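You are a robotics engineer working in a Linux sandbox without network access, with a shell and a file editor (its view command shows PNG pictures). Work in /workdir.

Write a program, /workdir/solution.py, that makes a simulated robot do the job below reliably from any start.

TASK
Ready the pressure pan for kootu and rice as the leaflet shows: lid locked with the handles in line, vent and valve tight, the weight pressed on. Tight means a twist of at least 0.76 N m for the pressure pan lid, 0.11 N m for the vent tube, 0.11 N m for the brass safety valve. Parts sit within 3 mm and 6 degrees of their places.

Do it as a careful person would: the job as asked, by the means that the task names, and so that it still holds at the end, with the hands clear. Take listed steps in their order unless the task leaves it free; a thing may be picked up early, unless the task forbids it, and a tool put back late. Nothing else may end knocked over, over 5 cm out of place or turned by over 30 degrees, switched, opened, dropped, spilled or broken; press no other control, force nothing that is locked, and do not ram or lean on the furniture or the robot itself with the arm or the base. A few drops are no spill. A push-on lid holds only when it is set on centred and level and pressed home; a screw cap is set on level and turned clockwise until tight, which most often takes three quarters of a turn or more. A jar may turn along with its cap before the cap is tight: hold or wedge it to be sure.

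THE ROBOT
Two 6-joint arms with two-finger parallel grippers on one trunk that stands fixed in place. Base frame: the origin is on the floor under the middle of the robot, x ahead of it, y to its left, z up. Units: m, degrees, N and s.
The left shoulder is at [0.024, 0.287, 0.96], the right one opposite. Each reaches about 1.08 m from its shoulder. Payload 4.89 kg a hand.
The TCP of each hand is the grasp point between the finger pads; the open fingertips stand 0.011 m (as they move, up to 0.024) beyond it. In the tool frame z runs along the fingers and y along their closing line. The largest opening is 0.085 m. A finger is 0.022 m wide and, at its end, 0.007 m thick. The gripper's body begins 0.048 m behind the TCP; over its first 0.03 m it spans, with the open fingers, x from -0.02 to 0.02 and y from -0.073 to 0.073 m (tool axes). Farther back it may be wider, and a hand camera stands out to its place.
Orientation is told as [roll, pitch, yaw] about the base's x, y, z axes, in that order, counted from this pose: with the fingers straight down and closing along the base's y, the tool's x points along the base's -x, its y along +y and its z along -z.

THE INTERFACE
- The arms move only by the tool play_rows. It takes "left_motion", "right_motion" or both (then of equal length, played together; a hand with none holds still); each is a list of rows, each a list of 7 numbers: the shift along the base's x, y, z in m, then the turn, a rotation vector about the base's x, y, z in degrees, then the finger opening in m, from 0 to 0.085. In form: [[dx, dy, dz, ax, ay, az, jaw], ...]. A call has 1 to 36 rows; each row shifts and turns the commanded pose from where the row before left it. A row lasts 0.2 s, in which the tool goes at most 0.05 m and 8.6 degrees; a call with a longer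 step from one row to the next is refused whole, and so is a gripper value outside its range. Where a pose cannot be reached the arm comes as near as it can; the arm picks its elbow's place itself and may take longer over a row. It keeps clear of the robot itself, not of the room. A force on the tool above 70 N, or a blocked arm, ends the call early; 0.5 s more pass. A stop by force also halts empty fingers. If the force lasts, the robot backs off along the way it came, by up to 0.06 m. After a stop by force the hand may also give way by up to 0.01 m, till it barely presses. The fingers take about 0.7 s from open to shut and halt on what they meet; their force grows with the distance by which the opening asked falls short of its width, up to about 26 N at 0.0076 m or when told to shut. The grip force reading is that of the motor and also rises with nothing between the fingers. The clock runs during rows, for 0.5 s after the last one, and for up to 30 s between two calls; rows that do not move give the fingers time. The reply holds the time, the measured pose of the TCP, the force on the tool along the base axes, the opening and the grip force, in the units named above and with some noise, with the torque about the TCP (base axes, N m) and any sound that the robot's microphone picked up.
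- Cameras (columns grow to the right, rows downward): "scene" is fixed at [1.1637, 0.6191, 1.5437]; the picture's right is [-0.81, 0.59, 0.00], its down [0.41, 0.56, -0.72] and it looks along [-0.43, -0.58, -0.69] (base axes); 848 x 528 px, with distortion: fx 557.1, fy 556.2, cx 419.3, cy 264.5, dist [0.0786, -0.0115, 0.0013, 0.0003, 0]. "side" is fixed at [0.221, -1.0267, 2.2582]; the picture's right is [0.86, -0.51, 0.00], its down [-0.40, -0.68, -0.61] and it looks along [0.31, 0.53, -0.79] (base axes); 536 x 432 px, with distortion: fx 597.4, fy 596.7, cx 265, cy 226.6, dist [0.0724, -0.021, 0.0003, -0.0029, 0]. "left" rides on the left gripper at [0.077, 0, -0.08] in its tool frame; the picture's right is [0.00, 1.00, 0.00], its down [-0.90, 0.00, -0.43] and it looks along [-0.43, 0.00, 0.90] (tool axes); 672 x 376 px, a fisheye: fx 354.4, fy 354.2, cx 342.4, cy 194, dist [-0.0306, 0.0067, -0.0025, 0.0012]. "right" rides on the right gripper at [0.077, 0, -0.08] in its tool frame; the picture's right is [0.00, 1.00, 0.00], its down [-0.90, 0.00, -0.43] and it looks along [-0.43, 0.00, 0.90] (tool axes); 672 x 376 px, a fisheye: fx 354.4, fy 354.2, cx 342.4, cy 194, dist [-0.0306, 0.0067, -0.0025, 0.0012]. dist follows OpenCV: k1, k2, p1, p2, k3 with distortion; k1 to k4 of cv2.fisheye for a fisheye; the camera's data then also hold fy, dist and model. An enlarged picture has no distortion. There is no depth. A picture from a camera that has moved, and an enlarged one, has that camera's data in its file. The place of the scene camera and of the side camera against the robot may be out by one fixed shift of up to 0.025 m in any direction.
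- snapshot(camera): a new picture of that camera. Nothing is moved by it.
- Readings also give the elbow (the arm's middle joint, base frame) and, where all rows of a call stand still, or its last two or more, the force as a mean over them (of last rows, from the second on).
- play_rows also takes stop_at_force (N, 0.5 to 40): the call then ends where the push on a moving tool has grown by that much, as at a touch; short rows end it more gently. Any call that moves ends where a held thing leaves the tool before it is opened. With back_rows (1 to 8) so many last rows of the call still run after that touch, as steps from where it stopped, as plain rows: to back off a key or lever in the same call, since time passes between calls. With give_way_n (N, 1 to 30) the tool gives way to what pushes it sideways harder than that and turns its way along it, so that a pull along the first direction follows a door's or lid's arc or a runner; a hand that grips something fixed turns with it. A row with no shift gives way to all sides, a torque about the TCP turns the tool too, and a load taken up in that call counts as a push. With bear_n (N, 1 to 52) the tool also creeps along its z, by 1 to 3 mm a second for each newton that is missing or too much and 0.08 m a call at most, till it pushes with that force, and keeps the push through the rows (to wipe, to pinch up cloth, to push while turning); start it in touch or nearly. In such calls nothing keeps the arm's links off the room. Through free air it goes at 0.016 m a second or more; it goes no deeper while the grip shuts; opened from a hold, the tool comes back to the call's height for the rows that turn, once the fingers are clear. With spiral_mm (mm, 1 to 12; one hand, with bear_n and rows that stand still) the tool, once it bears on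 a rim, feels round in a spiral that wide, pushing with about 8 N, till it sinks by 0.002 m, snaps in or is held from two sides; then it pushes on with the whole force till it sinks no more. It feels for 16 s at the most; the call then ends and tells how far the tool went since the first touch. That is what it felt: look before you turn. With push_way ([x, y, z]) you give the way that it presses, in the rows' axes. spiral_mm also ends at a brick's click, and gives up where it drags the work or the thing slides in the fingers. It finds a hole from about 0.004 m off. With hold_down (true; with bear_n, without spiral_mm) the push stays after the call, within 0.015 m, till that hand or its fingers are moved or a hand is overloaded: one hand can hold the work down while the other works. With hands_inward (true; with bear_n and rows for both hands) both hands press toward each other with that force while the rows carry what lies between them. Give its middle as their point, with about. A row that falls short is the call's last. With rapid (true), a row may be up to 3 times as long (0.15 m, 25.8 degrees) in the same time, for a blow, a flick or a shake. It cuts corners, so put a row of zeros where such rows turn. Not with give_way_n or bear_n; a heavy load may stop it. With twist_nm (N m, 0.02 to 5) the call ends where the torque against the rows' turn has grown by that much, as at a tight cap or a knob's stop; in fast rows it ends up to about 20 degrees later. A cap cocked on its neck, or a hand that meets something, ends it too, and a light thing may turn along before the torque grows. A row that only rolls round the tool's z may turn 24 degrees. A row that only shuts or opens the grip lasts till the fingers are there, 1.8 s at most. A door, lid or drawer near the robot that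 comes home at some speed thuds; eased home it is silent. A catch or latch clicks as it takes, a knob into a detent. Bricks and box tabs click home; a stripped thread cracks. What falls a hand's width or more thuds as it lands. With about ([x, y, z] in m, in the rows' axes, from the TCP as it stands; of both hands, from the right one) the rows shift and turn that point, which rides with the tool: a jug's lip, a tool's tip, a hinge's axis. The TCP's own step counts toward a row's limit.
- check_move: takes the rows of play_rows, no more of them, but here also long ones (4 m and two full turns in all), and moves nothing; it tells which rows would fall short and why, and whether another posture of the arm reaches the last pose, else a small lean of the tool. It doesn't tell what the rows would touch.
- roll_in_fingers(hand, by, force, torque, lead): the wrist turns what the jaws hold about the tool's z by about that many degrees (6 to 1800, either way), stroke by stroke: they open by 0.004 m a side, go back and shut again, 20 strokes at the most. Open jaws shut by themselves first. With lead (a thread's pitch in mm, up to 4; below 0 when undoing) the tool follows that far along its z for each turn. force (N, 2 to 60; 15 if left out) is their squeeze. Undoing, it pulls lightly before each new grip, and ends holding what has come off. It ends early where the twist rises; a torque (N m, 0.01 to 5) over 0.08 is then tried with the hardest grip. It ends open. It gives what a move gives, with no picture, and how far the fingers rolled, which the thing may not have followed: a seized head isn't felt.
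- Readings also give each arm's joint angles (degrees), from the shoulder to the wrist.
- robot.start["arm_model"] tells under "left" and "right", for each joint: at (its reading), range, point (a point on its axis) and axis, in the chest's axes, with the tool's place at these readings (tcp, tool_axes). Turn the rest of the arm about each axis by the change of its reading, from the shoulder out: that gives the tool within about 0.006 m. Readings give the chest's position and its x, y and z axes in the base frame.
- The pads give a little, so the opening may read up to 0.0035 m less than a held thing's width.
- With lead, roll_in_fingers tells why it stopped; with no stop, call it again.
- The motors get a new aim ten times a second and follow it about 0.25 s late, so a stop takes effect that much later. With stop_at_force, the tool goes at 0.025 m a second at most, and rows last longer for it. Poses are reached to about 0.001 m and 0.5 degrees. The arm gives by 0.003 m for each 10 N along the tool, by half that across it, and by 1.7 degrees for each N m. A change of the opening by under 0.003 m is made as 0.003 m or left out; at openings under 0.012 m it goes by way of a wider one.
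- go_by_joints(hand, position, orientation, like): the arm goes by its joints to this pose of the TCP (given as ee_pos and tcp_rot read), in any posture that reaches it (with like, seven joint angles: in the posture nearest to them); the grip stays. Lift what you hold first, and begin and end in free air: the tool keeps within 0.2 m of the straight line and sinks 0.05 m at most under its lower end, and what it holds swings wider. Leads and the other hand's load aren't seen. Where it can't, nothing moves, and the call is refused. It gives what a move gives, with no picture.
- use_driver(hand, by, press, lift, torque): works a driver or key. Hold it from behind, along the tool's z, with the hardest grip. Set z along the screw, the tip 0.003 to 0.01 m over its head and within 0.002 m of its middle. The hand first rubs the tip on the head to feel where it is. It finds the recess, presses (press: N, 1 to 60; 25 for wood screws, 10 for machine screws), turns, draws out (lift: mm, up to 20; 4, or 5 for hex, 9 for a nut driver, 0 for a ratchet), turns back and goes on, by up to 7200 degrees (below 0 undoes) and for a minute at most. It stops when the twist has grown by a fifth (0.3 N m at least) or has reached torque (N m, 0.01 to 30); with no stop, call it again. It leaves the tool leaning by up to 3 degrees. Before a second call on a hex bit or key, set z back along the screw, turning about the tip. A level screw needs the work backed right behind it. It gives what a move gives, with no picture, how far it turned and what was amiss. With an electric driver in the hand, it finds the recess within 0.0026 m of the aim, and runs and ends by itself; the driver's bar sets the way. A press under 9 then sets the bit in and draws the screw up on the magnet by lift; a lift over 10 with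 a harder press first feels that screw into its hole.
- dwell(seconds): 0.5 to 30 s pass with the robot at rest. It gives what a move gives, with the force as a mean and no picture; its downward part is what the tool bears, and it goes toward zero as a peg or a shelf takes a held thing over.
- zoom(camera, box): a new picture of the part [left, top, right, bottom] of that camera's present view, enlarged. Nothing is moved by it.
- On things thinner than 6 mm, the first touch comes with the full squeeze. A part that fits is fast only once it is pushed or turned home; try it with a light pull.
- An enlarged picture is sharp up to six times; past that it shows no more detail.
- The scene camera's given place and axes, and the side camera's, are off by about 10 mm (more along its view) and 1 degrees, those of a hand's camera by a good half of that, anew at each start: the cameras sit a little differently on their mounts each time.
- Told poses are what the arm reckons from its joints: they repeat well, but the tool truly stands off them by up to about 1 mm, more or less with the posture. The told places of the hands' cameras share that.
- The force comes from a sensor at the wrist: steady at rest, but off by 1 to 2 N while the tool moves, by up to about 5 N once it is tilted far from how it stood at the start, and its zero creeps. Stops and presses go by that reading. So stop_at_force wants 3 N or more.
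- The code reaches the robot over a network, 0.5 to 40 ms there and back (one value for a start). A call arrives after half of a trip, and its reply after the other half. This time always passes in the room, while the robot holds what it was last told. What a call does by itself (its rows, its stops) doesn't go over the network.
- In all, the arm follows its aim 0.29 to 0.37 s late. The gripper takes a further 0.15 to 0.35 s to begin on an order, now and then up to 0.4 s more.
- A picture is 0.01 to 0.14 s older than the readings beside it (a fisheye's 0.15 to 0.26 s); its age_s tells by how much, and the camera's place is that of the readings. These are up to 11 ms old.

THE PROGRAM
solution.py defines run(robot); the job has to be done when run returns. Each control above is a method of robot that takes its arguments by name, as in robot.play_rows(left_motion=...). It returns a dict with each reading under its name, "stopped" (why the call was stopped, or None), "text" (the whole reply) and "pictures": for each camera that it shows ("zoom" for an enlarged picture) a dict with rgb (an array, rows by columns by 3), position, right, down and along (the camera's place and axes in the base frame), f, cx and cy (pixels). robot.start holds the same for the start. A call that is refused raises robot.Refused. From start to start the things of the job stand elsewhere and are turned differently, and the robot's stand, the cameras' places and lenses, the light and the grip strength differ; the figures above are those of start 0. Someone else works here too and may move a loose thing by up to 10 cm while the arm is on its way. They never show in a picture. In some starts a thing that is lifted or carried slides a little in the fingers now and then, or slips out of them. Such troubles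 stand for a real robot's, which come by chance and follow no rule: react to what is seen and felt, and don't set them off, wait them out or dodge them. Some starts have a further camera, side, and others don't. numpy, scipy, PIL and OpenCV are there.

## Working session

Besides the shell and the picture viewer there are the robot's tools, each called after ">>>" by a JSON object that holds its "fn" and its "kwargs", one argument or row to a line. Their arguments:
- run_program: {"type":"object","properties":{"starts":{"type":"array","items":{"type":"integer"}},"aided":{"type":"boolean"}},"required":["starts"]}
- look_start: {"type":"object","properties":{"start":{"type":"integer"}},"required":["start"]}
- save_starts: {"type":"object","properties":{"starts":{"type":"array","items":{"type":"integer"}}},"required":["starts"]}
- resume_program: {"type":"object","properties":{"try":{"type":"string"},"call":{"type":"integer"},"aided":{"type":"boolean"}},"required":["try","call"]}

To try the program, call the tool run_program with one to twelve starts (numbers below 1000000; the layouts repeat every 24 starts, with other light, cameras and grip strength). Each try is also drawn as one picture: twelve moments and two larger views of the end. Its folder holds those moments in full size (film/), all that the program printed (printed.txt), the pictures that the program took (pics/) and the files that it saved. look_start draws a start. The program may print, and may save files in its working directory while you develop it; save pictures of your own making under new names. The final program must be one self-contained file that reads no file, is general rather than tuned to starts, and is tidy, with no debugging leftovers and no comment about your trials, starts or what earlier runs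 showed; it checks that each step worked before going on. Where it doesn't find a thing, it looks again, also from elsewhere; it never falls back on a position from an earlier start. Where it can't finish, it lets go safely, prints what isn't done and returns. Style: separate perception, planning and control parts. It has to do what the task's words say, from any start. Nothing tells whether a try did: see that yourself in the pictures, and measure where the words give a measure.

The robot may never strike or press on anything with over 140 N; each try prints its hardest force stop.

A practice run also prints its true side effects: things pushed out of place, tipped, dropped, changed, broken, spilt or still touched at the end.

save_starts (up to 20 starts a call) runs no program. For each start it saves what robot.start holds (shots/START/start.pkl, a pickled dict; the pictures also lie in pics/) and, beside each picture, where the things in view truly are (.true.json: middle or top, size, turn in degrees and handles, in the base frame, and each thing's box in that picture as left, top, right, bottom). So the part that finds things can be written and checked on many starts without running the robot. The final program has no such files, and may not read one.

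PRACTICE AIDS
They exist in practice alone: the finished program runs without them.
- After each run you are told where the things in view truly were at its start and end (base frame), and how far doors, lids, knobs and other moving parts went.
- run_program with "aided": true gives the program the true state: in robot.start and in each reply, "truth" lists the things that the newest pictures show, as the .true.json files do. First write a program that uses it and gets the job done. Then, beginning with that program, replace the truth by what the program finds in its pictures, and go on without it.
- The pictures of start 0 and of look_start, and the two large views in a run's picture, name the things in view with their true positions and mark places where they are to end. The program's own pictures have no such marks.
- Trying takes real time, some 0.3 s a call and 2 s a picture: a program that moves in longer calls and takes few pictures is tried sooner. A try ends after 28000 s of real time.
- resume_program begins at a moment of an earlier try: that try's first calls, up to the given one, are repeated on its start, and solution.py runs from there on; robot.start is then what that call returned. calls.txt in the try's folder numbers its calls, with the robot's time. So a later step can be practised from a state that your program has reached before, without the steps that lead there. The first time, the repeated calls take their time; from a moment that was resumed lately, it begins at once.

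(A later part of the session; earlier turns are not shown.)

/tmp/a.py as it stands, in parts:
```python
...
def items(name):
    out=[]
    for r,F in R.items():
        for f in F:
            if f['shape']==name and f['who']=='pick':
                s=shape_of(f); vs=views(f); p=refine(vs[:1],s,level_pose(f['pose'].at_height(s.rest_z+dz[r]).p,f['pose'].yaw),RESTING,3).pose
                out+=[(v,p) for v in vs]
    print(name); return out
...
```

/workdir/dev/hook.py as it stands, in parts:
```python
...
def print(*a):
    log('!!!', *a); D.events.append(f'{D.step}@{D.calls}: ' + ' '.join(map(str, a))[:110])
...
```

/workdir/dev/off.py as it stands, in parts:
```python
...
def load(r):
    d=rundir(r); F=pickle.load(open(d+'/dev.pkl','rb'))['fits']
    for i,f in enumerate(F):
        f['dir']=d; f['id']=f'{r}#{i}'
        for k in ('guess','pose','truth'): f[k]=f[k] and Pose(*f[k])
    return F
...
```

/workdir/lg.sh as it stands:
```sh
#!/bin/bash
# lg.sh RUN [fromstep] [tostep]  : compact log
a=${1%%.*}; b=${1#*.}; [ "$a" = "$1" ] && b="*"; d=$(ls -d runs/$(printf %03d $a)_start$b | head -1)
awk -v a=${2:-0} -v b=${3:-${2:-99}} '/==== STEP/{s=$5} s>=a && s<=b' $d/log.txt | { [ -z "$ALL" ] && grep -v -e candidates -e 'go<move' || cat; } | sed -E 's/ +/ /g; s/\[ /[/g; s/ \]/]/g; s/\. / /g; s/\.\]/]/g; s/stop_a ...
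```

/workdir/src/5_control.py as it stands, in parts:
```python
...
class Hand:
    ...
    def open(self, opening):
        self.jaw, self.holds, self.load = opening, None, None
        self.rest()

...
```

```bash
cd /workdir && head -c 29000 src/6_task.py
```

```text
# ======================================================================================
# The job
# ======================================================================================

LOOSE_THINGS = {"right": (TRIVET, RICE, CABBAGE, COVER),
                "left": (LID, RED_WASHER, VENT, BLACK_WASHER, VALVE, WEIGHT)}
LOOKOUTS = {"right": ((0.68, -0.24, 1.08), (0.68, -0.44, 1.05), (0.62, -0.05, 1.08), (0.56, -0.3, 1.05)),
            "left": ((0.66, 0.32, 1.02), (0.66, 0.50, 1.02), (0.66, 0.14, 1.02), (0.55, 0.32, 1.02),
                     (0.80, 0.36, 1.02))}
PARKED = {"right": hand_pose((0.48, -0.40, 1.08)), "left": hand_pose((0.48, 0.42, 1.08))}
# distance (as a share of the usual one), yaw, slant, ahead, aside
CALIBRATION_VIEWS = ((1, 0, 0, 17, 0), (1, 85, 0, 12, 0), (1.5, 30, 0, 17, 20), (1, 0, 28, 17, 0),
                     (1.5, -30, 0, 32, -10), (1, -85, 0, 12, 0))
LID_TWIST = 1.3                   # N m, against the 0.76 asked for
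NUT_TWIST = 0.2                   # N m, against the 0.11 asked for
THREAD_LEAD = 1.25                # mm
STACK = {TRIVET: 0.005, RICE: 0.012, CABBAGE: 0.051, COVER: 0.090}      # feet above the pan's foot
TOLERANCE, ANGLE_TOLERANCE = 0.003, 6.0
WORK_YAW = 55.0                   # the left hand's yaw over the lid


def is_small(shape):
    return shape.radius < 0.03


class Job:
    def __init__(self, robot):
        self.robot = robot
        self.left, self.right = Hand(robot, "left"), Hand(robot, "right")
        self.known = {}           # where each thing was last seen
        self.taken = {}           # where each thing was last picked up
        self.placed = set()       # what has been let go of at its seat
        self.stack = {}           # the poses of the things in the pan, in the pan's frame
        self.home = None          # where the pan stood before it was drawn near

    def steps(self):
        return [("the right hand's camera checked", self.right, lambda: self.get_ready(self.right, TRIVET)),
                ("the pan drawn within reach", self.right, self.draw_pan),
                ("the trivet in the pan", self.right, lambda: self.put_in_pan(TRIVET)),
                ("the rice pan on the trivet", self.right, lambda: self.put_in_pan(RICE)),
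                ("the cabbage pan on the rice pan", self.right, lambda: self.put_in_pan(CABBAGE)),
                ("the cover on the cabbage pan", self.right, lambda: self.put_in_pan(COVER)),
                ("the left hand's camera checked", self.left, lambda: self.get_ready(self.left, RED_WASHER)),
                ("the pan held by its handle", self.right, self.hold_pan),
                ("the lid set on", self.left, self.put_lid),
                ("the lid locked", self.left, self.lock_lid),
                ("the red washer on its stud", self.left, lambda: self.put_washer(RED_WASHER, VENT_STUD)),
                ("the vent tube tight", self.left, lambda: self.screw_on(VENT, VENT_STUD)),
                ("the black washer on its stud", self.left, lambda: self.put_washer(BLACK_WASHER, VALVE_STUD)),
                ("the safety valve tight", self.left, lambda: self.screw_on(VALVE, VALVE_STUD)),
                ("the weight pressed on", self.left, self.put_weight),
                ("the pan back in its place", self.right, self.return_pan)]

    # ---- moving and looking ----------------------------------------------------------

    def obstacles(self, but=None):
        return np.vstack([np.zeros((0, 4))] + [columns(shape, pose) for shape, pose in self.known.items()
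                                                if shape is not but])

    def move(self, hand, goal, jaw=None, but=None):
        """Take a hand to a pose, over whatever lies between."""
        hand.jaw = hand.jaw if jaw is None else jaw
        hand.go(*route(hand.side, hand.pose, hand.wound, goal, hand.hull(), self.obstacles(but)))

    def move_near(self, hand, goal):
        """Take a hand to a pose for looking, or as near to it as is clear and within reach."""
        hand.jaw = hand.jaw if hand.holds else 0.085
        for _ in range(2):
            goal = within_reach(hand.side, clear_above(goal, hand.hull(), self.obstacles()), 0.012)
        self.move(hand, goal)

    def view_of(self, hand, shape, pose, yaw=0.0, margin=0.012):
        """An enlarged view of a thing from nearly straight above."""
        middle = pose @ shape.pivot
        distance, ahead = (0.165, 5) if is_small(shape) else (0.10 + 1.7 * shape.radius, 21)
        self.move_near(hand, viewing_pose(middle, distance, yaw, ahead=ahead))
        return hand.look(middle, shape.radius + margin)

    def survey(self, hand, lookout, wanted):
        """Note where the loose things of a hand's side lie; gives the candidates for one of them."""
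        self.move_near(hand, hand_pose(lookout))
        view, found = hand.look(), []
        for shape in dict.fromkeys((*LOOSE_THINGS[hand.side], PAN, wanted)):
            if shape is wanted or not (shape in self.known or shape is hand.holds):
                fits = [fit for fit in candidates(view, shape, shape.rest_z)
                        if shape is PAN or apart(fit.pose, self.known.get(PAN, Pose(UP))) > PAN.radius]
                if fits and fits[0].merit > (0.35 if shape in self.known else 0.2):
                    self.known[shape] = fits[0].pose.at_height(shape.rest_z)
                if shape is wanted:
                    found = [fit.pose.at_height(shape.rest_z) for fit in fits if fit.merit > 0.15]
        return found

    def guesses(self, hand, shape):
        lookouts = list(LOOKOUTS[hand.side])
        if shape in self.known:
            x, y, _ = self.known[shape].p
            lookouts.insert(0, (x - 0.06, y, 1.02))
            yield self.known[shape]
        for lookout in lookouts:
            yield from self.survey(hand, lookout, shape)[:2]

    def find(self, hand, shape):
        """A close view of a thing and its pose in it; the thing is searched for where need be."""
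        for guess in self.guesses(hand, shape):
            yaw = 0.0
            if shape in GRIPS:
                guess = best_turn(hand.side, shape, guess, self.obstacles(shape))
                yaw = np.clip(upright(guess @ GRIPS[shape].tool).yaw, -YAW_LIMIT, YAW_LIMIT)
            view = self.view_of(hand, shape, guess, yaw, 0.02)
            levels = np.unique([shape.rest_z, TRAY_Z, TABLE_Z]) - guess.p[2]
            freedom, heights = (RESTING, levels) if hand.calibrated else (ASKEW, span(0.028, 0.007))
            fit = locate(view, shape, guess, 0.018, 30 if is_small(shape) else 6, freedom, heights)
            if fit.sure:
                self.known[shape] = fit.pose
                return view, fit.pose
        raise Trouble(f"the {shape.name} was not found")

    def get_ready(self, hand, shape):
        """Learn how a hand's camera sits on its mount, from views of one thing."""
        other = self.left if hand is self.right else self.right
        self.move(other, PARKED[other.side])
        _, pose = self.find(hand, shape)
        middle, sightings = pose.at_height(shape.rest_z) @ shape.pivot, []
        for share, *angles in CALIBRATION_VIEWS:
            self.move_near(hand, viewing_pose(middle, share * (0.15 + shape.radius), *angles))
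            view = hand.look(middle, shape.radius + 0.025)
            fit = locate(view, shape, pose, 0.028, 0, ASKEW)
            if fit.sure:
                sightings.append((view, fit))
        if len(sightings) < len(CALIBRATION_VIEWS) - 1:
            raise Trouble(f"the {shape.name} was not seen well enough")
        correction, pose, misfit = calibrate(sightings, shape)
        if misfit > 0.0006:
            raise Trouble(f"the views of the {shape.name} do not agree")
        hand.correction, hand.calibrated, self.known[shape] = correction, True, pose

    # ---- picking and carrying --------------------------------------------------------

    def pick(self, hand, shape):
        grip = GRIPS[shape]
        above, pose = self.find(hand, shape)
        pose = best_turn(hand.side, shape, pose, self.obstacles(shape))
        self.move(hand, (pose @ grip.tool).raised(grip.hover), grip.opening, but=shape)
        near = self.look_at_grip(hand, shape, pose)
        pose = refine([above, near], shape, pose, UPRIGHT, 0.0012 / near.pixel_size(pose.p)).pose
        if not refine([near], shape, pose, UPRIGHT, 2.0).good:
            raise Trouble(f"the {shape.name} is no longer where it was seen")
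        self.taken[shape] = levelled(shape, pose)
        self.take(hand, shape, self.taken[shape])

    def take(self, hand, shape, pose):
        """Come down on a thing from right above it, grip it and lift it."""
        grip = GRIPS[shape]
        tool = pose @ grip.tool
        if hand.lower_to(tool):
            if hand.pose.p[2] > tool.p[2] + 0.003:
                raise Trouble(f"the fingers met something on the way to the {shape.name}")
            hand.rise(0.002)
        hand.shut(shape, pose, grip.width)
        hand.load.p[1] = grip.tool.inverse().p[1]       # the closing fingers centre it
        del self.known[shape]
        self.placed.discard(shape)
        hand.rise(0.025)

    @staticmethod
    def look_at_grip(hand, shape, pose):
        if is_small(shape):
            return hand.look(pose @ shape.pivot, 0.012 + max(shape.radius, 0.45 * shape.height))
        return hand.look()

    def see_load(self, hand, view):
        """Measure how the held thing sits in the fingers, and leave it out of later fits in that view."""
        shape, expected = hand.holds, hand.pose @ hand.load
        fit = held_pose(view, shape, expected, hand.pose @ GRIPS[shape].pinch, GRIPS[shape].sag)
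        if not fit.good or hand.width > hand.held_width + 0.0011:
            raise Trouble(f"the {shape.name} does not sit well in the fingers")
        hand.load = hand.pose.inverse() @ fit.pose
        view.block(shape, fit.pose)

    def set_down(self, hand, seat, slack=0.003, force=4.0):
        """Lower the held thing onto its seat, and make sure that it got there."""
        tool = seat @ hand.load.inverse()
        hand.go(tool.at_height(hand.pose.p[2]))
        if not hand.lower_to(tool.raised(0.009), force + 1):
            hand.lower_to(tool.raised(-0.006), force, 0.0015)
        if hand.pose.p[2] > tool.p[2] + slack:
            raise Trouble(f"the {hand.holds.name} caught on its way down")

    def leave(self, hand, seat):
        shape = hand.holds
        hand.open(GRIPS[shape].release)
        self.known[shape] = seat
        self.placed.add(shape)

    def put_back(self, hand):
        """Set the held thing down where it was picked up."""
        shape, place = hand.holds, self.taken[hand.holds]
        self.move(hand, place.raised(0.025) @ hand.load.inverse())
        self.set_down(hand, place, 0.02)
        hand.open(GRIPS[shape].opening)
        self.known[shape] = place
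        hand.rise(GRIPS[shape].hover)

    # ---- the pan ---------------------------------------------------------------------

    def find_pan(self, hand):
        self.known[PAN] = levelled(PAN, self.find(hand, PAN)[1]).at_height(TABLE_Z)
        return self.known[PAN]

    def see_pan(self, view):
        """The pan's pose as a view shows it; it must still stand where it was found."""
        fit = locate(view, PAN, self.known[PAN], 0.006, 2)
        if not fit.good or apart(fit.pose, self.known[PAN]) > 0.004:
            raise Trouble("the pan is no longer where it was seen")
        return levelled(PAN, fit.pose)

    def hold_pan(self):
        hand, pan = self.right, self.find_pan(self.right)
        self.move(hand, (pan @ PAN_HANDLE_TOOL).raised(0.06), 0.06)
        if hand.look().colour_match(HANDLE_END, pan.p[None], pan.R)[0] < 0.5:
            raise Trouble("the pan is no longer where it was seen")
        if hand.lower_to(pan @ PAN_HANDLE_TOOL, 6):
            raise Trouble("the fingers met something on the way to the pan's handle")
        hand.shut(PAN, pan, PAN_HANDLE_WIDTH)

    def slide_pan(self, goal):
        """Slide the held pan over the table, and let go of it."""
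        hand = self.right
        hand.go(hand.pose.shifted((goal.p - (hand.pose @ hand.load).p) * [1, 1, 0]), stride=0.012)
        self.known[PAN] = (hand.pose @ hand.load).at_height(TABLE_Z)
        hand.open(0.06)
        hand.go(hand.pose.raised(0.09))

    def draw_pan(self):
        hand, pan = self.right, self.find_pan(self.right)
        self.move_near(hand, viewing_pose(pan.p - [0.17, 0, 0], 0.42, ahead=22))
        places = grid(pan.p[0] + np.arange(-0.42, 0.1, 0.004), pan.p[1] + span(0.26, 0.004), [TRAY_Z])
        goal = work_place(pan, places, *table_map(hand.look(), places))
        if apart(goal, pan) > 0.004:
            self.hold_pan()
            self.home = self.home or self.known[PAN]
            self.slide_pan(goal)
            pan = self.find_pan(hand)
        if reach_lacking(pan) > 0.008:
            raise Trouble("the pan does not stand within reach of both hands")

    def return_pan(self):
        hand = self.right
        self.move(self.left, PARKED["left"], 0.085)
        if hand.holds is PAN:
            self.slide_pan(self.home or self.known[PAN])
        self.move(hand, PARKED["right"], 0.085)

    # ---- what goes into the pan ------------------------------------------------------

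    def support_of(self, shape):
        """The pose, in the pan's frame, of what a thing in the pan rests on."""
        index = list(STACK).index(shape)
        return self.stack[list(STACK)[index - 1]] if index else Pose([0, 0, 0])

    def seat_in_pan(self, shape):
        """A thing's pose at its seat, with its gripped side turned to the right hand."""
        offset = self.support_of(shape).p * [1, 1, 0] * (0.5 if shape is RICE else 1.0)
        return self.known[PAN] @ level_pose(offset + UP * STACK[shape], 180)

    def look_into_pan(self, shape):
        """Note how a thing sits in the pan; gives its error as a share of what is allowed."""
        hand, pan = self.right, self.find_pan(self.right)
        mouth = pan @ PAN.pivot
        self.move_near(hand, viewing_pose(mouth, 0.25, -110, -18, 18))
        view = hand.look(mouth, PAN.radius + 0.008)
        fit = locate(view, shape, self.seat_in_pan(shape), 0.012, 8, UPRIGHT, (0.0, 0.004))
        if not fit.sure:
            self.placed.discard(shape)
            raise Trouble(f"the {shape.name} is not seen in the pan")
        pose = self.stack[shape] = self.see_pan(view).inverse() @ levelled(shape, fit.pose)
        self.known[shape] = pan @ pose
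        return max(norm(pose.p[:2]) / TOLERANCE * (shape in (TRIVET, RICE)),
                   apart(pose, self.support_of(shape)) / TOLERANCE,
                   (pose.p[2] - STACK[shape]) / TOLERANCE * (shape is not RICE),
                   abs(wrap(pose.yaw, 180)) / ANGLE_TOLERANCE * (shape is TRIVET))

    def put_in_pan(self, shape):
        hand = self.right
        if shape not in self.placed:
            if shape in self.taken:
                self.draw_pan()
            self.pick(hand, shape)
            self.lower_into_pan(shape)
        for allowed in (0.7, 0.75, 0.85, 1.0):
            if self.look_into_pan(shape) < allowed:
                return
            if shape is RICE:
                self.nudge_rice()
            else:
                self.lift_from_pan(shape)
                self.lower_into_pan(shape)
        raise Trouble(f"the {shape.name} does not sit in its place")

    def lower_into_pan(self, shape):
        """An inner pan goes in far side first: the hand is too wide to follow it straight down."""
        hand = self.right
        self.move(hand, self.seat_in_pan(shape).at_height(TABLE_Z + PAN.height + 0.018)
                  @ hand.load.inverse())
        view = hand.look()
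        self.see_load(hand, view)
        self.see_pan(view)
        seat = self.seat_in_pan(shape)
        if shape is RICE:
            tool = dipped(seat, 13.0, 0.023) @ hand.load.inverse()
            hand.go(tool.raised(PAN.height))
            if hand.lower_to(tool.raised(0.009), 5):
                raise Trouble("the rice pan caught on its way down")
            hand.lower_to(tool, 3, 0.0015)
        elif shape is CABBAGE:
            sag = Pose(UP, FINGERS_DOWN @ hand.load.R).tilt
            self.set_down(hand, dipped(seat, max(2.0, sag), 0.008), 0.007, 5.5)
        else:
            self.set_down(hand, seat, 0.007)
        self.leave(hand, seat)
        self.back_out_of_pan()

    def back_out_of_pan(self):
        hand = self.right
        out = hand.pose.at_height(TABLE_Z + 0.15)
        hand.go(hand.pose @ Pose(-UP * 0.02), out, stride=0.015)
        hand.go(within_reach(hand.side, hand_pose(out.p + UP * 0.01, upright(out).yaw)))

    def lift_from_pan(self, shape):
        hand, grip, seat = self.right, GRIPS[shape], self.seat_in_pan(shape)
        pose = level_pose(self.known[shape].p, self.known[shape].yaw if shape.period else seat.yaw)
        pose = pose.shifted(room_in_pan(self.known[PAN], pose @ grip.tool))
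        self.move(hand, (pose @ grip.tool).at_height(TABLE_Z + 0.16), grip.release)
        self.take(hand, shape, pose)

    def nudge_rice(self):
        """Push the rice pan to its seat with the shut fingers, from inside its wall."""
        hand, rice = self.right, self.known[RICE]
        miss = (self.seat_in_pan(RICE).p - levelled(RICE, rice).p) * [1, 1, 0]
        tool, way = nudging_pose(rice, unit(miss))
        self.move(hand, tool.at_height(TABLE_Z + 0.15), 0.0)
        if not hand.lower_to(tool):
            hand.feel(unit(miss) * way + miss, 9, 0.001)
            hand.go(tool, stride=0.005)
        self.back_out_of_pan()

    # ---- the lid ---------------------------------------------------------------------

    def put_lid(self):
        hand = self.left
        if LID not in self.placed:
            pan = self.find_pan(hand)
            self.pick(hand, LID)
            seat = pan @ level_pose(UP * LID_FOOT, 30)
            self.move(hand, seat.raised(0.022) @ hand.load.inverse())
            self.see_load(hand, hand.look())
            self.set_down(hand, seat)
            self.placed.add(LID)
            self.known[LID] = seat
            hand.swivel(seat.p, -10, bear_n=10)
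            self.leave(hand, hand.pose @ hand.load)
            hand.rise(0.03)
        self.see_lid()

    def see_lid(self, yaw=0.0):
        hand, guess = self.left, self.known[LID]
        fit = locate(self.view_of(hand, LID, guess, yaw), LID, guess, 0.006, 25, UPRIGHT)
        if not fit.good or fit.pose.p[2] > TABLE_Z + LID_FOOT + 0.004:
            raise Trouble("the lid is not seen down on the pan")
        self.known[LID] = levelled(LID, fit.pose).at_height(TABLE_Z + LID_FOOT)
        return self.known[LID]

    def lock_lid(self):
        hand, grip, lid = self.left, LID_HANDLE_GRIP, self.see_lid()
        tool = lid @ grip.tool
        self.move(hand, tool.raised(grip.hover), grip.opening)
        if hand.lower_to(tool):
            raise Trouble("the fingers met something on the way to the lid's handle")
        hand.rest(3)
        free_force, turned = hand.force, 0.0
        hand.shut(LID, lid, grip.width)
        hand.swivel(lid.p, -max(0.0, wrap(lid.yaw - self.known[PAN].yaw) - 2))
        twists = [0.0]
        while np.mean(twists[-2:]) < LID_TWIST:
            if twists[-1] < LID_TWIST:
                turned += 0.6
                if turned > 10 or hand.swivel(lid.p, -0.6):
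                    raise Trouble("the lid does not come tight")
            else:
                hand.rest(3)
            twists.append(hand.twist_about(lid.p, free_force))
        self.known[LID] = hand.pose @ hand.load
        hand.open(grip.release)
        hand.rise(grip.hover)
        between = wrap(self.see_lid(WORK_YAW).yaw - self.known[PAN].yaw)
        if abs(between) > ANGLE_TOLERANCE:
            raise Trouble("the handles are not in line")
        print(f"The lid is locked with {np.mean(twists[-2:]):.2f} N m, {between:.1f} degrees off the line.")

    # ---- the fittings on the lid -----------------------------------------------------

    def measure(self, shape, guess):
        """The pose of a fitting on the lid, from two views with the empty left hand."""
        hand = self.left
        above = self.view_of(hand, shape, guess, WORK_YAW)
        first = locate(above, shape, guess, 0.005, 30, UPRIGHT).pose.at_height(guess.p[2])
        middle = first @ shape.pivot
        self.move_near(hand, viewing_pose(middle, 0.165, WORK_YAW, ahead=33))
        aslant = self.look_at_grip(hand, shape, first)
        fit = max((refine([above, aslant], shape, first.raised(z), UPRIGHT, 0.001 / aslant.pixel_size(middle))
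                   for z in (0.0, 0.003, 0.006)), key=lambda fit: fit.edges)
        if not fit.good:
            self.placed.discard(shape)
            raise Trouble(f"the {shape.name} is not seen on the lid")
        self.known[shape] = level_pose(fit.pose.p, WORK_YAW)
        return self.known[shape]

    def slip_over(self, shape, top, depth):
        """Lower a small part over the top of a stud or tube, by that depth at most."""
        hand = self.left
        self.pick(hand, shape)
        for spiral in (2, 3, 4):
            self.move(hand, top.raised(0.018) @ hand.load.inverse())
            self.see_load(hand, self.look_at_grip(hand, shape, hand.pose @ hand.load))
            tool = top @ hand.load.inverse()
            entered = tool.p[2] - 0.003
            hand.go(tool.raised(0.003), stride=0.01)
            hand.settle(tool)
            hand.lower_to(tool.p[2] - depth, 3, max(0.001, depth / 15))
            if hand.pose.p[2] > entered:
                hand.rest(5, bear_n=5, spiral_mm=spiral)
            if hand.pose.p[2] < entered:
                return self.leave(hand, hand.pose @ hand.load)
            hand.rise(0.012)
        raise Trouble(f"the {shape.name} does not go on")

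    def put_washer(self, washer, stud):
        hand = self.left
        if washer not in self.placed:
            seat = self.measure(stud, self.known[LID] @ Pose(SEATS[stud]))
            self.slip_over(washer, seat.raised(stud.height), 0.005)
            hand.rise(0.03)
        seat = self.known[stud]
        fit = locate(self.view_of(hand, washer, seat, WORK_YAW), washer, seat, 0.004, 0, LOOSE)
        if not fit.good or apart(fit.pose, seat) > 0.002:
            self.placed.discard(washer)
            raise Trouble(f"the {washer.name} does not lie around its stud")

    def screw_on(self, nut, stud):
        hand, grip, seat = self.left, GRIPS[nut], self.known[stud]
        if nut in self.placed:
            self.move(hand, (self.known[nut] @ grip.tool).raised(grip.hover), grip.release, but=nut)
            if hand.lower_to(self.known[nut] @ grip.tool):
                raise Trouble(f"the fingers met something on the way to the {nut.name}")
            hand.call("roll_in_fingers", hand=hand.side, by=-240, force=30, lead=-THREAD_LEAD)
        else:
            self.slip_over(nut, seat.raised(stud.height), 0.008)
            hand.settle(seat)
        for _ in range(3):
            reply = hand.call("roll_in_fingers", hand=hand.side, by=1800, force=30, torque=NUT_TWIST,
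                              lead=THREAD_LEAD)
            if reply["stopped"]:
                break
        hand.rise(nut.height + 0.01)
        gap = self.measure(nut, seat.raised(0.002)).p[2] - seat.p[2] - 0.002
        if "torque" not in str(reply["stopped"]) or gap > TOLERANCE:
            raise Trouble(f"the {nut.name} does not come tight")
        print(f"The {nut.name} is down on its washer and holds {NUT_TWIST} N m.")

    def put_weight(self):
        hand, vent = self.left, self.known[VENT]
        seat = vent.raised(WEIGHT_FOOT)
        if WEIGHT not in self.placed:
            hand.heard = ""
            self.slip_over(WEIGHT, vent.raised(VENT.height), 0.028)
        tool = hand_pose(seat.p + UP * (WEIGHT.height + fingertip(0)), WORK_YAW)
        self.move(hand, tool.raised(0.02))
        hand.open(0.0)
        hand.touch_down(0.023)
        for push in (10, 20, 30, 40, 51):
            if "snap" not in hand.heard:
                hand.rest(7, bear_n=push)
        home = "snap" in hand.heard or hand.pose.p[2] < tool.p[2] + 0.0007
        hand.rise(0.03)
        if not home:
            raise Trouble("the weight does not snap on")

    # ---- when a step fails -----------------------------------------------------------

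    def recover(self, hand):
        """Empty a hand and get it clear after a mishap, so that the step can be tried afresh."""
        if hand.holds in GRIPS and hand.holds not in self.placed:
            try:
                hand.rise(0.03)
                return self.put_back(hand)
            except Trouble as trouble:
                print(f"Trouble: {trouble}.")
                if hand.holds:
                    hand.lower_to(TABLE_Z)
        if hand.jaw == 0:
            hand.open(min(0.085, max(hand.width + 0.009, 0.0125)))
        hand.rise(0.04)

    def attempt(self, hand, step, tries=5):
        for left in reversed(range(tries)):
            try:
                return step()
            except Trouble as trouble:
                print(f"Trouble: {trouble}.")
                self.recover(hand)
                if not left:
                    raise

    def stand_down(self):
        """Let go of everything safely and take the hands away."""
        actions = [lambda hand=hand: self.recover(hand) for hand in (self.left, self.right)
                   if hand.holds in GRIPS]
        for action in (*actions, self.return_pan):
            try:
                action()
            except (Trouble, self.robot.Refused) as trouble:
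                print(f"Trouble: {trouble}.")


def run(robot):
    job = Job(robot)
    steps = job.steps()
    for done, (_, hand, step) in enumerate(steps):
        try:
            job.attempt(hand, step)
        except (Trouble, robot.Refused) as trouble:
            job.stand_down()
            print(f"Stopped, since {trouble}. Not done: {'; '.join(s[0] for s in steps[done:])}.")
            return
    print("The pressure pan is ready.")
```

```bash
cd /workdir && cat dev/hook.py; ./lg.sh 17.1 5 5 | cut -c1-220 | head -70
```

```text
# ---------------------------------------------------------------- DEV HOOK
import pickle, time, sys, base64, traceback
np.set_printoptions(precision=1, suppress=True, linewidth=220)
NAMES = {'pressure pan': PAN, 'lifting trivet': TRIVET, 'rice pan': RICE, 'cabbage pan': CABBAGE, 'flat pan cover': COVER,
         'pressure pan lid': LID, 'red washer': RED_WASHER, 'black washer': BLACK_WASHER, 'vent tube': VENT,
         'brass safety valve': VALVE, 'small whistle weight': WEIGHT}
SHAPES = {k: v for k, v in list(globals().items()) if isinstance(v, Shape)}
KEY = {v: k for k, v in SHAPES.items()}
class D:
    calls = 0; pics = 0; truth = {}; fits = []; depth = 0; states = {}; lines = []; clock = 0; events = []
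def log(*a):
    D.lines.append(f'[{D.calls} {D.clock:.0f}s] ' + ' '.join(str(x) for x in a))
def true_pose(shape):
    t = D.truth.get(shape)
    if not t: return None
    z = t['foot_top_z'][0] if t.get('tilt', 0) < 1 else t['centre'][2] - shape.height / 2
    return level_pose(vec(*t['centre'][:2], z) - turn_z(t['yaw']) @ vec({PAN: .0666, LID: .0645}.get(shape, 0), 0, 0), t['yaw'])
class Spy:
    def __init__(s, robot):
        s.robot = robot; s.start = robot.start; s.Refused = robot.Refused; s.note(robot.start)
    def note(s, r):
        D.clock = r.get('clock', D.clock); out = []
        for t in r.get('truth') or []:
            sh = NAMES.get(t['name'])
            if sh:
                o = D.truth.get(sh); D.truth[sh] = t
                if o and (o['centre'] != t['centre'] or o['yaw'] != t['yaw'] or o.get('tilt') != t.get('tilt')):
                    out.append(f"{KEY[sh]}{true_pose(sh).p * 1000} y{t['yaw']:.0f} t{t.get('tilt')}")
        return ' '.join(out)
    def __getattr__(s, name):
        def f(**k):
            r = getattr(s.robot, name)(**k); D.calls += 1; moved = s.note(r)
            if name in ('zoom', 'snapshot'):
                D.pics += 1
                for key, p in r['pictures'].items(): p['file'] = '%03d_%s' % (D.pics, key)
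                if moved: log('   ', moved)
                return r
            h = k.get('hand') or ('left' if 'left_motion' in k else 'right')
            if h + '_ee_pos' not in r: return r
            ex = {a[:40]: str(v)[:150] for a, v in r.items() if not a.startswith(('stopped in', 'left_', 'right_', 'chest', 'text', 'clock', 'truth', 'pictures', 'arm_model', 'left joints', 'right joints')) and v is not None}
            if 'as was asked' in ex.get('stopped', ''): ex['stopped'] = 'touch'
            fr = sys._getframe(); st = []
            while fr:
                st.append(fr.f_code.co_name); fr = fr.f_back
            st = [x for x in st if x not in ('f', 'call', 'play', 'rest', 'feel')][:2]
            opts = {a: v for a, v in k.items() if 'motion' not in a and a not in ('about', 'hand')}
            log(h[0].upper(), '<'.join(st), opts or '', np.array(r[h + '_ee_pos']) * 1000, np.array(r[h + '_tcp_rot']), 'w%.1f' % (r[h + '_grip_width'] * 1000),
                'F', np.array(r.get(h + '_mean force', r[h + '_force'])), 'T', r[h + '_wrist_torque'], ex or '', '=>' if moved else '', moved)
            return r
        return f
def spy_fit(fn, kind):
    def g(views, shape, guess, *a, **k):
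        D.depth += 1; t0 = time.time()
        try: fit = fn(views, shape, guess, *a, **k)
        finally: D.depth -= 1
        if D.depth == 0:
            vs = views if isinstance(views, list) else [views]
            for f in (fit[:2] if isinstance(fit, list) else [fit]):
                t = true_pose(shape)
                g0 = guess if isinstance(guess, Pose) else f.pose
                D.fits.append(dict(kind=kind, shape=KEY[shape], guess=(g0.p, g0.R), args=[x for x in a if not isinstance(x, Pose)], pose=(f.pose.p, f.pose.R), truth=t and (t.p, t.R), e=f.edges, c=f.colours,
                                   who=sys._getframe(1).f_code.co_name,
                                   views=[dict(pic={q: w for q, w in v.picture.items() if q != 'rgb'}, camera=(v.camera.p, v.camera.R), tool=(v.tool.p, v.tool.R), opening=v.opening,
                                               blocked=np.packbits(v.blocked)) for v in vs]))
                log(f'   #{len(D.fits) - 1} {kind} {KEY[shape]}', vs[-1].picture.get('file'), f.pose.p * 1000, 'y%.1f t%.1f e%.2f c%.2f' % (f.pose.yaw, f.pose.tilt, f.edges, f.colours),
                    'dg', (f.pose.p - g0.p) * 1000, ('err %s %.1f' % ((f.pose.p - t.p) * 1000, wrap(f.pose.yaw - t.yaw, shape.period or 1e-9))) if t else '', '%.1fs' % (time.time() - t0))
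        return fit
    return g
for _n in SPIED:
    globals()[_n] = spy_fit(globals()[_n], _n)
_cal = calibrate
def calibrate(*a):
    r = _cal(*a); log('   CAL', r[0].p * 1000, np.round(turn_vector(r[0].R), 2).tolist(), r[1].p * 1000, 'misfit %.2f' % (r[2] * 1000)); return r
def freeze(x):
    if isinstance(x, Shape): return ('S', KEY[x])
    if isinstance(x, Pose): return ('P', x.p, x.R)
    if isinstance(x, dict): return ('D', [(freeze(k), freeze(v)) for k, v in x.items()])
    if isinstance(x, set): return ('T', [freeze(v) for v in x])
    return ('V', x)
def thaw(x):
    return {'S': lambda: SHAPES[x[1]], 'P': lambda: Pose(x[1], x[2]), 'D': lambda: {thaw(k): thaw(v) for k, v in x[1]},
            'T': lambda: {thaw(v) for v in x[1]}, 'V': lambda: x[1]}[x[0]]()
_attempt, _steps, _run, _print = Job.attempt, Job.steps, run, print
def print(*a):
    log('!!!', *a); D.events.append(f'{D.step}@{D.calls}: ' + ' '.join(map(str, a))[:110])
class Enough(Exception): pass
def attempt(self, *a, **k):
    D.step += 1
    D.states[D.step] = (D.calls, [{k: freeze(v) for k, v in vars(o).items() if k not in ('robot', 'left', 'right', 'lens', 'mount')} for o in (self, self.left, self.right)])
    if D.step >= STOP: raise Enough()
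    log('==== STEP', D.step, _steps(self)[D.step][0]); return _attempt(self, *a, **({'tries': TRIES} if TRIES else {}))
def steps(self):
    D.step = -1
    if RESUME:
        for o, st in zip((self, self.left, self.right), pickle.loads(base64.b64decode(RESUME[1]))):
            vars(o).update({k: thaw(v) for k, v in st.items()})
        D.step = RESUME[0] - 1
        return _steps(self)[RESUME[0]:]
    return _steps(self)
Job.attempt, Job.steps = attempt, steps
def run(robot):
    t0 = time.time()
    if RESUME: D.calls = RESUME[2]
    try: _run(Spy(robot))
    except Enough: pass
    except Exception: log(traceback.format_exc()); D.events.append(traceback.format_exc()[-700:])
    open('log.txt', 'w').write('\n'.join(D.lines) + '\n'); pickle.dump(dict(fits=D.fits, states=D.states), open('dev.pkl', 'wb'))
    _print('\n'.join(D.events[-8:]), f'| calls {D.calls} pics {D.pics} {time.time() - t0:.0f}s')
[103 236s] ==== STEP 5 the cover on the cabbage pan
[105 242s] #50 locate COVER 033_zoom [1065.7 -42.3 740] y0.0 t0.0 e0.09 c0.56 dg [18 16.1 -4] err [134.7 436.7 -4] 0.0 0.2s
[109 249s] #53 locate COVER 035_zoom [932.6 -479.1 744] y-0.0 t0.0 e0.90 c0.92 dg [3.7 -6.3 0] err [1.6 -0.1 0] 0.0 0.2s
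[111 251s] #54 refine COVER 036_right [932.5 -479.1 744.2] y0.0 t0.1 e0.84 c0.92 dg [-0.1 0 0.1] err [1.5 -0.1 0.2] 0.0 0.1s
[111 251s] #55 refine COVER 036_right [932.1 -479.4 744.9] y0.0 t0.1 e0.87 c0.92 dg [-0.4 -0.3 0.8] err [1.1 -0.4 0.9] 0.0 0.0s
[112 253s] R lower_to<take {sf: 4.0} [933.3 -479.5 779.1] [0.2 0.1 0.1] w36.4 F [0.1 -0.1 0.6] 
[113 255s] R shut<take [933.3 -479.5 779.2] [0.2 0.1 0.1] w18.0 F [0.2 -0.2 0.7] 
[114 257s] R go<rise [933.4 -479.6 804.3] [0.2 0.1 0.1] w18.0 F [0.1 -0.2 -0.2] => COVER[931 -479 769] y-90 t0
[116 262s] #56 held_pose COVER 037_right [776 -24.6 870.8] y-1.6 t0.1 e0.80 c0.79 dg [-0.2 0.3 1.1] err [1 0.4 0.8] 0.0 0.1s
[116 262s] #57 locate PAN 037_right [777.7 -27.9 740.7] y178.2 t0.0 e0.87 c0.48 dg [-0 -0 0.7] err [0.1 0.2 0.7] -0.8 0.1s
[117 264s] R go<set_down [778.5 -25.7 904.6] [0.2 0 -1.6] w18.0 F [0.2 -0.3 -0.3] => COVER[776 -26 870] y-91 t0
[118 266s] R lower_to<set_down {sf: 5.0} [778 -26.2 873.9] [0.2 0.1 -1.6] w18.0 F [0.4 0.1 1.2] => COVER[775 -26 838.5] y-91 t1
[119 268s] R lower_to<set_down {sf: 4.0} [778.2 -25.9 870] [0.2 0 -1.6] w18.0 F [0 -0.2 1.7] {stopped: touch} => COVER[775 -26 834.5] y-91 t4
[120 270s] R open<leave [778.1 -25.9 870] [0.2 0 -2.1] w30.0 F [0.1 -0 0.7] 
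[121 271s] R go<back_out_of_pan [778 -26.1 889.9] [0.2 0 -2.1] w30.0 F [0.5 0.2 0.2] 
[122 273s] R go<back_out_of_pan [777.8 -26.2 899.9] [0.2 0 -2.1] w30.0 F [0.1 -0 0.3] 
[124 275s] #58 locate PAN 038_zoom [777.5 -27.7 742.6] y178.2 t0.1 e0.79 c0.86 dg [-0.2 0.2 2.6] err [-0.1 0.5 2.6] -0.8 0.6s
[126 280s] #59 locate COVER 039_zoom [774.8 -25.6 834.2] y-1.8 t0.0 e0.77 c0.92 dg [-2.1 -0.4 4.2] err [-0.2 0.4 -0.3] -0.0 0.2s
[126 280s] #60 locate PAN 039_zoom [778.4 -28 740.4] y177.9 t0.0 e0.46 c0.86 dg [0.7 -0.3 0.4] err [0.8 0.2 0.4] -1.1 0.2s
[128 288s] R lower_to<take {sf: 4.0} [774.6 -25 870] [-0.1 0 -2.5] w29.6 F [0.6 -0.8 0.5] 
[129 290s] R shut<take [774.6 -25 869.9] [-0.1 0 -2.1] w18.0 F [0.4 -0.3 0.5] => COVER[776 -25 834.5] y-92 t4
[130 292s] R go<rise [774.3 -25.1 895.2] [-0.1 0 -2.1] w0.0 F [0.5 0 -0] {stopped: stopped in row 5 (right hand): the held thing left the tool; the commanded pose is now the measured one} 
[130 292s] !!! Trouble: the cover slipped out of the fingers.
[131 293s] R open<recover [774.3 -25.1 895.2] [-0.1 0 -2.1] w12.8 F [0.7 0 0] 
[132 295s] R go<rise [774.4 -25.3 935.2] [-0.1 0 -2.1] w12.8 F [0.3 -0 0.6] 
[134 297s] #61 locate PAN 040_zoom [777.4 -27.7 742.7] y178.2 t0.1 e0.78 c0.86 dg [-0.3 0 2.7] err [-0.2 0.5 2.7] -0.8 0.8s
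[138 305s] #62 locate PAN 042_zoom [777.6 -27.6 742.7] y178.2 t0.1 e0.78 c0.86 dg [-0.1 0.1 2.7] err [-0 0.6 2.7] -0.8 1.0s
[141 314s] R lower_to<hold_pan {sf: 6} [549.2 -20.5 834.7] [0 -70 -1.9] w60.4 F [0.9 0.4 -1.4] 
[142 315s] R shut<hold_pan [549.2 -20.7 834.8] [0 -70 -2] w31.6 F [0.7 0 -1.1] => PAN[777.6 -28.3 740] y178 t0 TRIVET[778 -27 745] y-3 t0 RICE[777 -27 752] y-92 t0
[143 317s] R go<slide_pan [535.6 -29.6 834.5] [0.1 -70 -1.2] w31.6 F [4.5 2.4 -1.7] => PAN[764.6 -30 740] y180 t0 TRIVET[766 -28 745] y0 t0 RICE[766 -28 752] y-90 t0 CABBAGE[765 -27 791] y-89 t0 COVER[764 -26 834.5] y-90
[144 319s] R open<slide_pan [535.6 -29.6 834.5] [0.1 -70 -1.2] w60.4 F [0.7 0.4 -1.9] 
[145 321s] R go<slide_pan [534.1 -30.3 924.4] [0.1 -70 -2.2] w60.4 F [0.6 0.4 -1.8] 
[147 325s] #63 locate PAN 044_zoom [764.6 -29.6 742.8] y179.3 t0.1 e0.78 c0.86 dg [0.3 3.3 2.8] err [-0 0.4 2.8] -0.7 0.8s
[151 335s] #66 locate COVER 046_zoom [848.2 68.6 744] y-120.0 t0.0 e0.04 c0.17 dg [-7.6 -18.2 0] err [84.2 94.6 -90.5] 0.0 0.3s
[153 340s] #67 locate COVER 047_zoom [881.4 48.1 744] y-0.0 t0.0 e0.08 c0.58 dg [0.1 14.8 -0] err [117.4 74.1 -90.5] -0.0 0.3s
[159 352s] #72 locate COVER 050_zoom [886.4 -29.2 740] y-0.0 t0.0 e0.09 c0.92 dg [-12 5.8 -4] err [122.4 -3.2 -94.5] 0.0 0.3s
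[161 354s] #73 locate COVER 051_zoom [849.8 -62.6 744] y-0.0 t0.0 e0.05 c0.92 dg [-18 17.6 -0] err [85.8 -36.6 -90.5] -0.0 0.2s
[165 363s] #76 locate COVER 053_zoom [853.8 20.5 740] y-0.0 t0.0 e0.04 c0.92 dg [3.3 -16 -4] err [89.8 46.5 -94.5] 0.0 0.2s
[165 363s] !!! Trouble: the cover was not found.
[166 365s] R go<rise [835.7 28.8 914.8] [-0.2 0.2 0.3] w85.2 F [0 0.2 0.4] 
[168 368s] #77 locate PAN 054_zoom [764.1 -29.7 742.7] y179.4 t0.1 e0.79 c0.86 dg [-0.6 0 2.7] err [-0.5 0.3 2.7] -0.6 0.5s
[172 376s] #78 locate PAN 056_zoom [764.6 -29.6 742.8] y179.3 t0.1 e0.74 c0.86 dg [0.2 0.2 2.8] err [-0 0.4 2.8] -0.7 0.8s
[175 384s] R lower_to<hold_pan {sf: 6} [536.4 -26.9 834.8] [-1.1 -70.1 0.2] w60.4 F [0.4 0.3 -1.8] 
[176 386s] R shut<hold_pan [536.4 -27.2 834.8] [-1 -70.1 0.1] w31.6 F [0.6 -0.7 -1.5] => PAN[764.6 -30.2 740] y179 t0 TRIVET[766 -28 745] y-1 t0 CABBAGE[765 -27 791] y-90 t0 COVER[764 -26 834.5] y-91 t4
[177 388s] R go<slide_pan [531.1 -40.4 834.4] [-0.4 -70 1] w32.0 F [2.2 4.5 -1.5] => PAN[759.6 -32.7 740] y-178 t0 TRIVET[761 -30 745] y2 t0 RICE[761 -30 752] y-88 t0 CABBAGE[760 -29 791] y-87 t0 COVER[759 -29 834.5] y-8
[178 390s] R open<slide_pan [531.1 -40.5 834.5] [-0.4 -70 1.1] w60.8 F [0.4 0.5 -1.7] 
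[179 391s] R go<slide_pan [531 -42.6 924.5] [-0.4 -70.1 -0.3] w60.8 F [0.6 0.3 -1.7] 
[180 393s] R go<slide_pan [530.7 -40.6 924.6] [-0.4 -70.1 1.2] w60.8 F [0.5 -0.2 -1.9] 
[182 397s] #79 locate PAN 058_zoom [759.1 -32 742.8] y-178.6 t0.3 e0.74 c0.86 dg [-0.1 4.6 2.8] err [-0.4 0.6 2.8] -0.6 0.6s
[184 403s] #80 locate COVER 059_zoom [857.6 82.1 740] y-120.0 t0.0 e0.08 c0.03 dg [1.8 -4.7 -4] err [98.6 111.1 -94.5] -0.0 0.3s
[188 412s] #83 locate COVER 061_zoom [828.4 -118.1 744] y-0.0 t0.0 e0.08 c0.68 dg [5.9 17.6 0] err [69.4 -89.1 -90.5] -0.0 0.2s
[190 414s] #84 locate COVER 062_zoom [896.5 -119.6 740] y0.0 t0.0 e0.12 c0.05 dg [18.1 -7.6 -4] err [137.5 -90.6 -94.5] -0.0 0.3s
[194 424s] #87 locate COVER 064_zoom [839.1 66.2 744] y-120.0 t0.0 e0.04 c0.15 dg [-7.6 -18.3 -0] err [80.1 95.2 -90.5] -0.0 0.3s
[196 429s] #88 locate COVER 065_zoom [872 14.5 740] y0.0 t0.0 e0.08 c0.85 dg [-1.5 -18.1 -4] err [113 43.5 -94.5] 0.0 0.2s
[202 442s] #93 locate COVER 068_zoom [877.8 -48 740] y0.0 t0.1 e0.07 c0.92 dg [-16.5 -16.4 -4] err [118.8 -19 -94.5] -0.0 0.2s
[206 451s] #96 locate COVER 070_zoom [819.5 39.3 744] y-0.0 t0.0 e0.05 c0.56 dg [8.8 -18.3 -0] err [60.5 68.3 -90.5] -0.0 0.2s
[206 451s] !!! Trouble: the cover was not found.
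[207 453s] R go<rise [810.6 57.3 914.9] [0.2 0.1 0.2] w85.2 F [0.4 0.2 0.3] 
[209 456s] #97 locate PAN 071_zoom [758.9 -32.5 742.9] y-178.6 t0.1 e0.79 c0.86 dg [-0.6 -0 2.9] err [-0.7 0.2 2.9] -0.6 0.5s
[213 464s] #98 locate PAN 073_zoom [759 -32.4 742.8] y-178.7 t0.1 e0.80 c0.86 dg [-0 0.1 2.8] err [-0.6 0.3 2.8] -0.7 0.9s
[216 472s] R lower_to<hold_pan {sf: 6} [530.5 -37.6 835.4] [-0.2 -69.8 1.5] w60.4 F [0.5 0.3 -1.5] 
[217 474s] R shut<hold_pan [530.5 -37.7 835.3] [-0.2 -69.8 1.5] w31.6 F [0.6 0.2 -1.4] => PAN[759.6 -32.8 740] y-179 t0 TRIVET[761 -30 745] y1 t0 CABBAGE[760 -29 791] y-88 t0 COVER[760 -28 834.5] y-89 t4
[218 475s] R go<slide_pan [529.7 -46.2 835.2] [0.1 -69.8 2.3] w31.6 F [-1 3.9 -1.7] => PAN[758.5 -34.5 740] y-177 t0 TRIVET[761 -32 745] y3 t0 RICE[760 -32 752] y-87 t0 CABBAGE[759 -31 791] y-86 t0 COVER[759 -30 834.5] y
[219 477s] R open<slide_pan [530.5 -47.8 834.9] [0.1 -69.8 1.3] w60.4 F [0.3 1 -2] => RICE[760 -32 752] y-86 t0
[220 478s] R go<slide_pan [530.4 -48.1 924.7] [0.1 -69.8 1.3] w60.4 F [0.4 0.1 -1.8] 
[222 482s] #99 locate PAN 075_zoom [758.2 -33.8 742.8] y-177.5 t0.2 e0.69 c0.86 dg [-0 2.7 2.8] err [-0.3 0.7 2.8] -0.5 0.6s
[224 488s] #100 locate COVER 076_zoom [844.5 69 744] y-120.0 t0.0 e0.07 c0.11 dg [-11.3 -17.8 0] err [85.5 99 -90.5] -0.0 0.2s
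[228 498s] #103 locate COVER 078_zoom [852.4 -103.9 744] y-0.0 t0.1 e0.08 c0.92 dg [-6.1 8 -0] err [93.4 -73.9 -90.5] 0.0 0.2s
[230 500s] #104 locate COVER 079_zoom [829.7 -115.9 740] y-0.0 t0.0 e0.09 c0.92 dg [3.6 16.5 -4] err [70.7 -85.9 -94.5] 0.0 0.2s
[234 509s] #107 locate COVER 081_zoom [835.1 65.2 740] y-120.0 t0.1 e0.06 c0.12 dg [-14.9 -13.9 -4] err [76.1 95.2 -94.5] -0.0 0.3s
```

```bash
cd /workdir && python3 - <<'E'
import json,glob,numpy as np,collections
d=collections.defaultdict(list)
for s in range(40):
    seen={}
    for f in glob.glob(f'shots/{s}/pics/*.true.json')+glob.glob(f'shots/{s}/*.true.json'):
        j=json.load(open(f)); j=j if isinstance(j,list) else j.get('things',j)
        for t in j: seen[t['name']]=t
    for n,t in seen.items():
        c=np.array(t.get('centre',t.get('top',[0,0,0]))); y=np.radians(t.get('yaw',0))
        if n=='pressure pan': c=c-.0666*np.array([np.cos(y),np.sin(y),0])
        if n=='pressure pan lid': c=c-.0645*np.array([np.cos(y),np.sin(y),0])
        d[n].append(c)
for n,v in d.items():
    v=np.array(v); print(n,len(v),v.min(0).round(2),np.median(v,0).round(2),v.max(0).round(2))
E
cat dev/tab.py dev/refit.py
```

```text
pressure pan 40 [ 0.82 -0.11  0.8 ] [ 0.88 -0.01  0.8 ] [0.93 0.11 0.8 ]
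lifting trivet 40 [ 0.65 -0.34  0.79] [ 0.73 -0.23  0.79] [ 0.78 -0.11  0.79]
rice pan 40 [ 0.64 -0.54  0.77] [ 0.71 -0.43  0.77] [ 0.77 -0.31  0.77]
cabbage pan 40 [ 0.83 -0.35  0.77] [ 0.9  -0.25  0.77] [ 0.95 -0.14  0.77]
flat pan cover 40 [ 0.82 -0.53  0.76] [ 0.89 -0.43  0.76] [ 0.94 -0.32  0.76]
red washer 40 [0.64 0.35 0.75] [0.69 0.45 0.75] [0.74 0.58 0.75]
black washer 40 [0.64 0.21 0.75] [0.69 0.31 0.75] [0.74 0.44 0.75]
pressure pan lid 40 [0.8  0.27 0.77] [0.85 0.38 0.77] [0.9  0.5  0.77]
vent tube 40 [0.64 0.28 0.76] [0.69 0.38 0.76] [0.74 0.51 0.76]
brass safety valve 40 [0.64 0.14 0.75] [0.69 0.24 0.75] [0.74 0.37 0.75]
small whistle weight 40 [0.64 0.07 0.77] [0.69 0.17 0.77] [0.75 0.3  0.77]
teal tray 37 [ 0.73 -0.43  0.75] [ 0.8  -0.22  0.75] [0.85 0.43 0.75]
"""tab.py who|* SHAPE|* RUN... : logged fits"""
import sys; sys.path.insert(0,'/workdir/dev')
from off import *
def runs(args):
    out=[]
    for a in args:
        out+= [a] if '.' in a else [f"{a}.{d.split('start')[-1]}" for d in sorted(glob.glob(f'/workdir/runs/{int(a):03d}_start*')) if glob.glob(d+'/dev.pkl')]
    return out
if __name__=='__main__':
  for r in runs(sys.argv[3:]):
    for f in load(r):
        if f['kind']=='candidates' or (sys.argv[1]!='-' and f['who'] not in sys.argv[1].split(',')) or (sys.argv[2]!='-' and f['shape'] not in sys.argv[2].split(',')): continue
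        print(f['id'],f['who'],f['shape'],'e%.2f c%.2f t%.1f'%(f['e'],f['c'],f['pose'].tilt),'p',np.round(f['pose'].p*1e3).astype(int),'dg',np.round((f['pose'].p-f['guess'].p)*1e3,1),'err',f['truth'] and np.round((f['pose'].p-f['truth'].p)*1e3,1))
"""refit.py RUN... : redo logged fits with the present code"""
import sys; sys.path.insert(0,'/workdir/dev')
from off import *
import os
only=os.environ.get('S','').split(',') if os.environ.get('S') else None
for r in sys.argv[1:]:
    for f in load(r):
        if f['kind'] not in('locate','refine') or f['who']=='get_ready' or (only and f['shape'] not in only): continue
        s=shape_of(f); vs=views(f)
        g=(locate(vs[0],s,f['guess'],*f['args']) if f['kind']=='locate' else refine(vs,s,f['guess'],*f['args']))
        print(f['id'],f['who'],f['shape'],'e %.2f>%.2f c%.2f t%.1f'%(f['e'],g.edges,g.colours,g.pose.tilt),np.round((g.pose.p-(f['truth'].p if f['truth'] else 0))*1e3,1))
```

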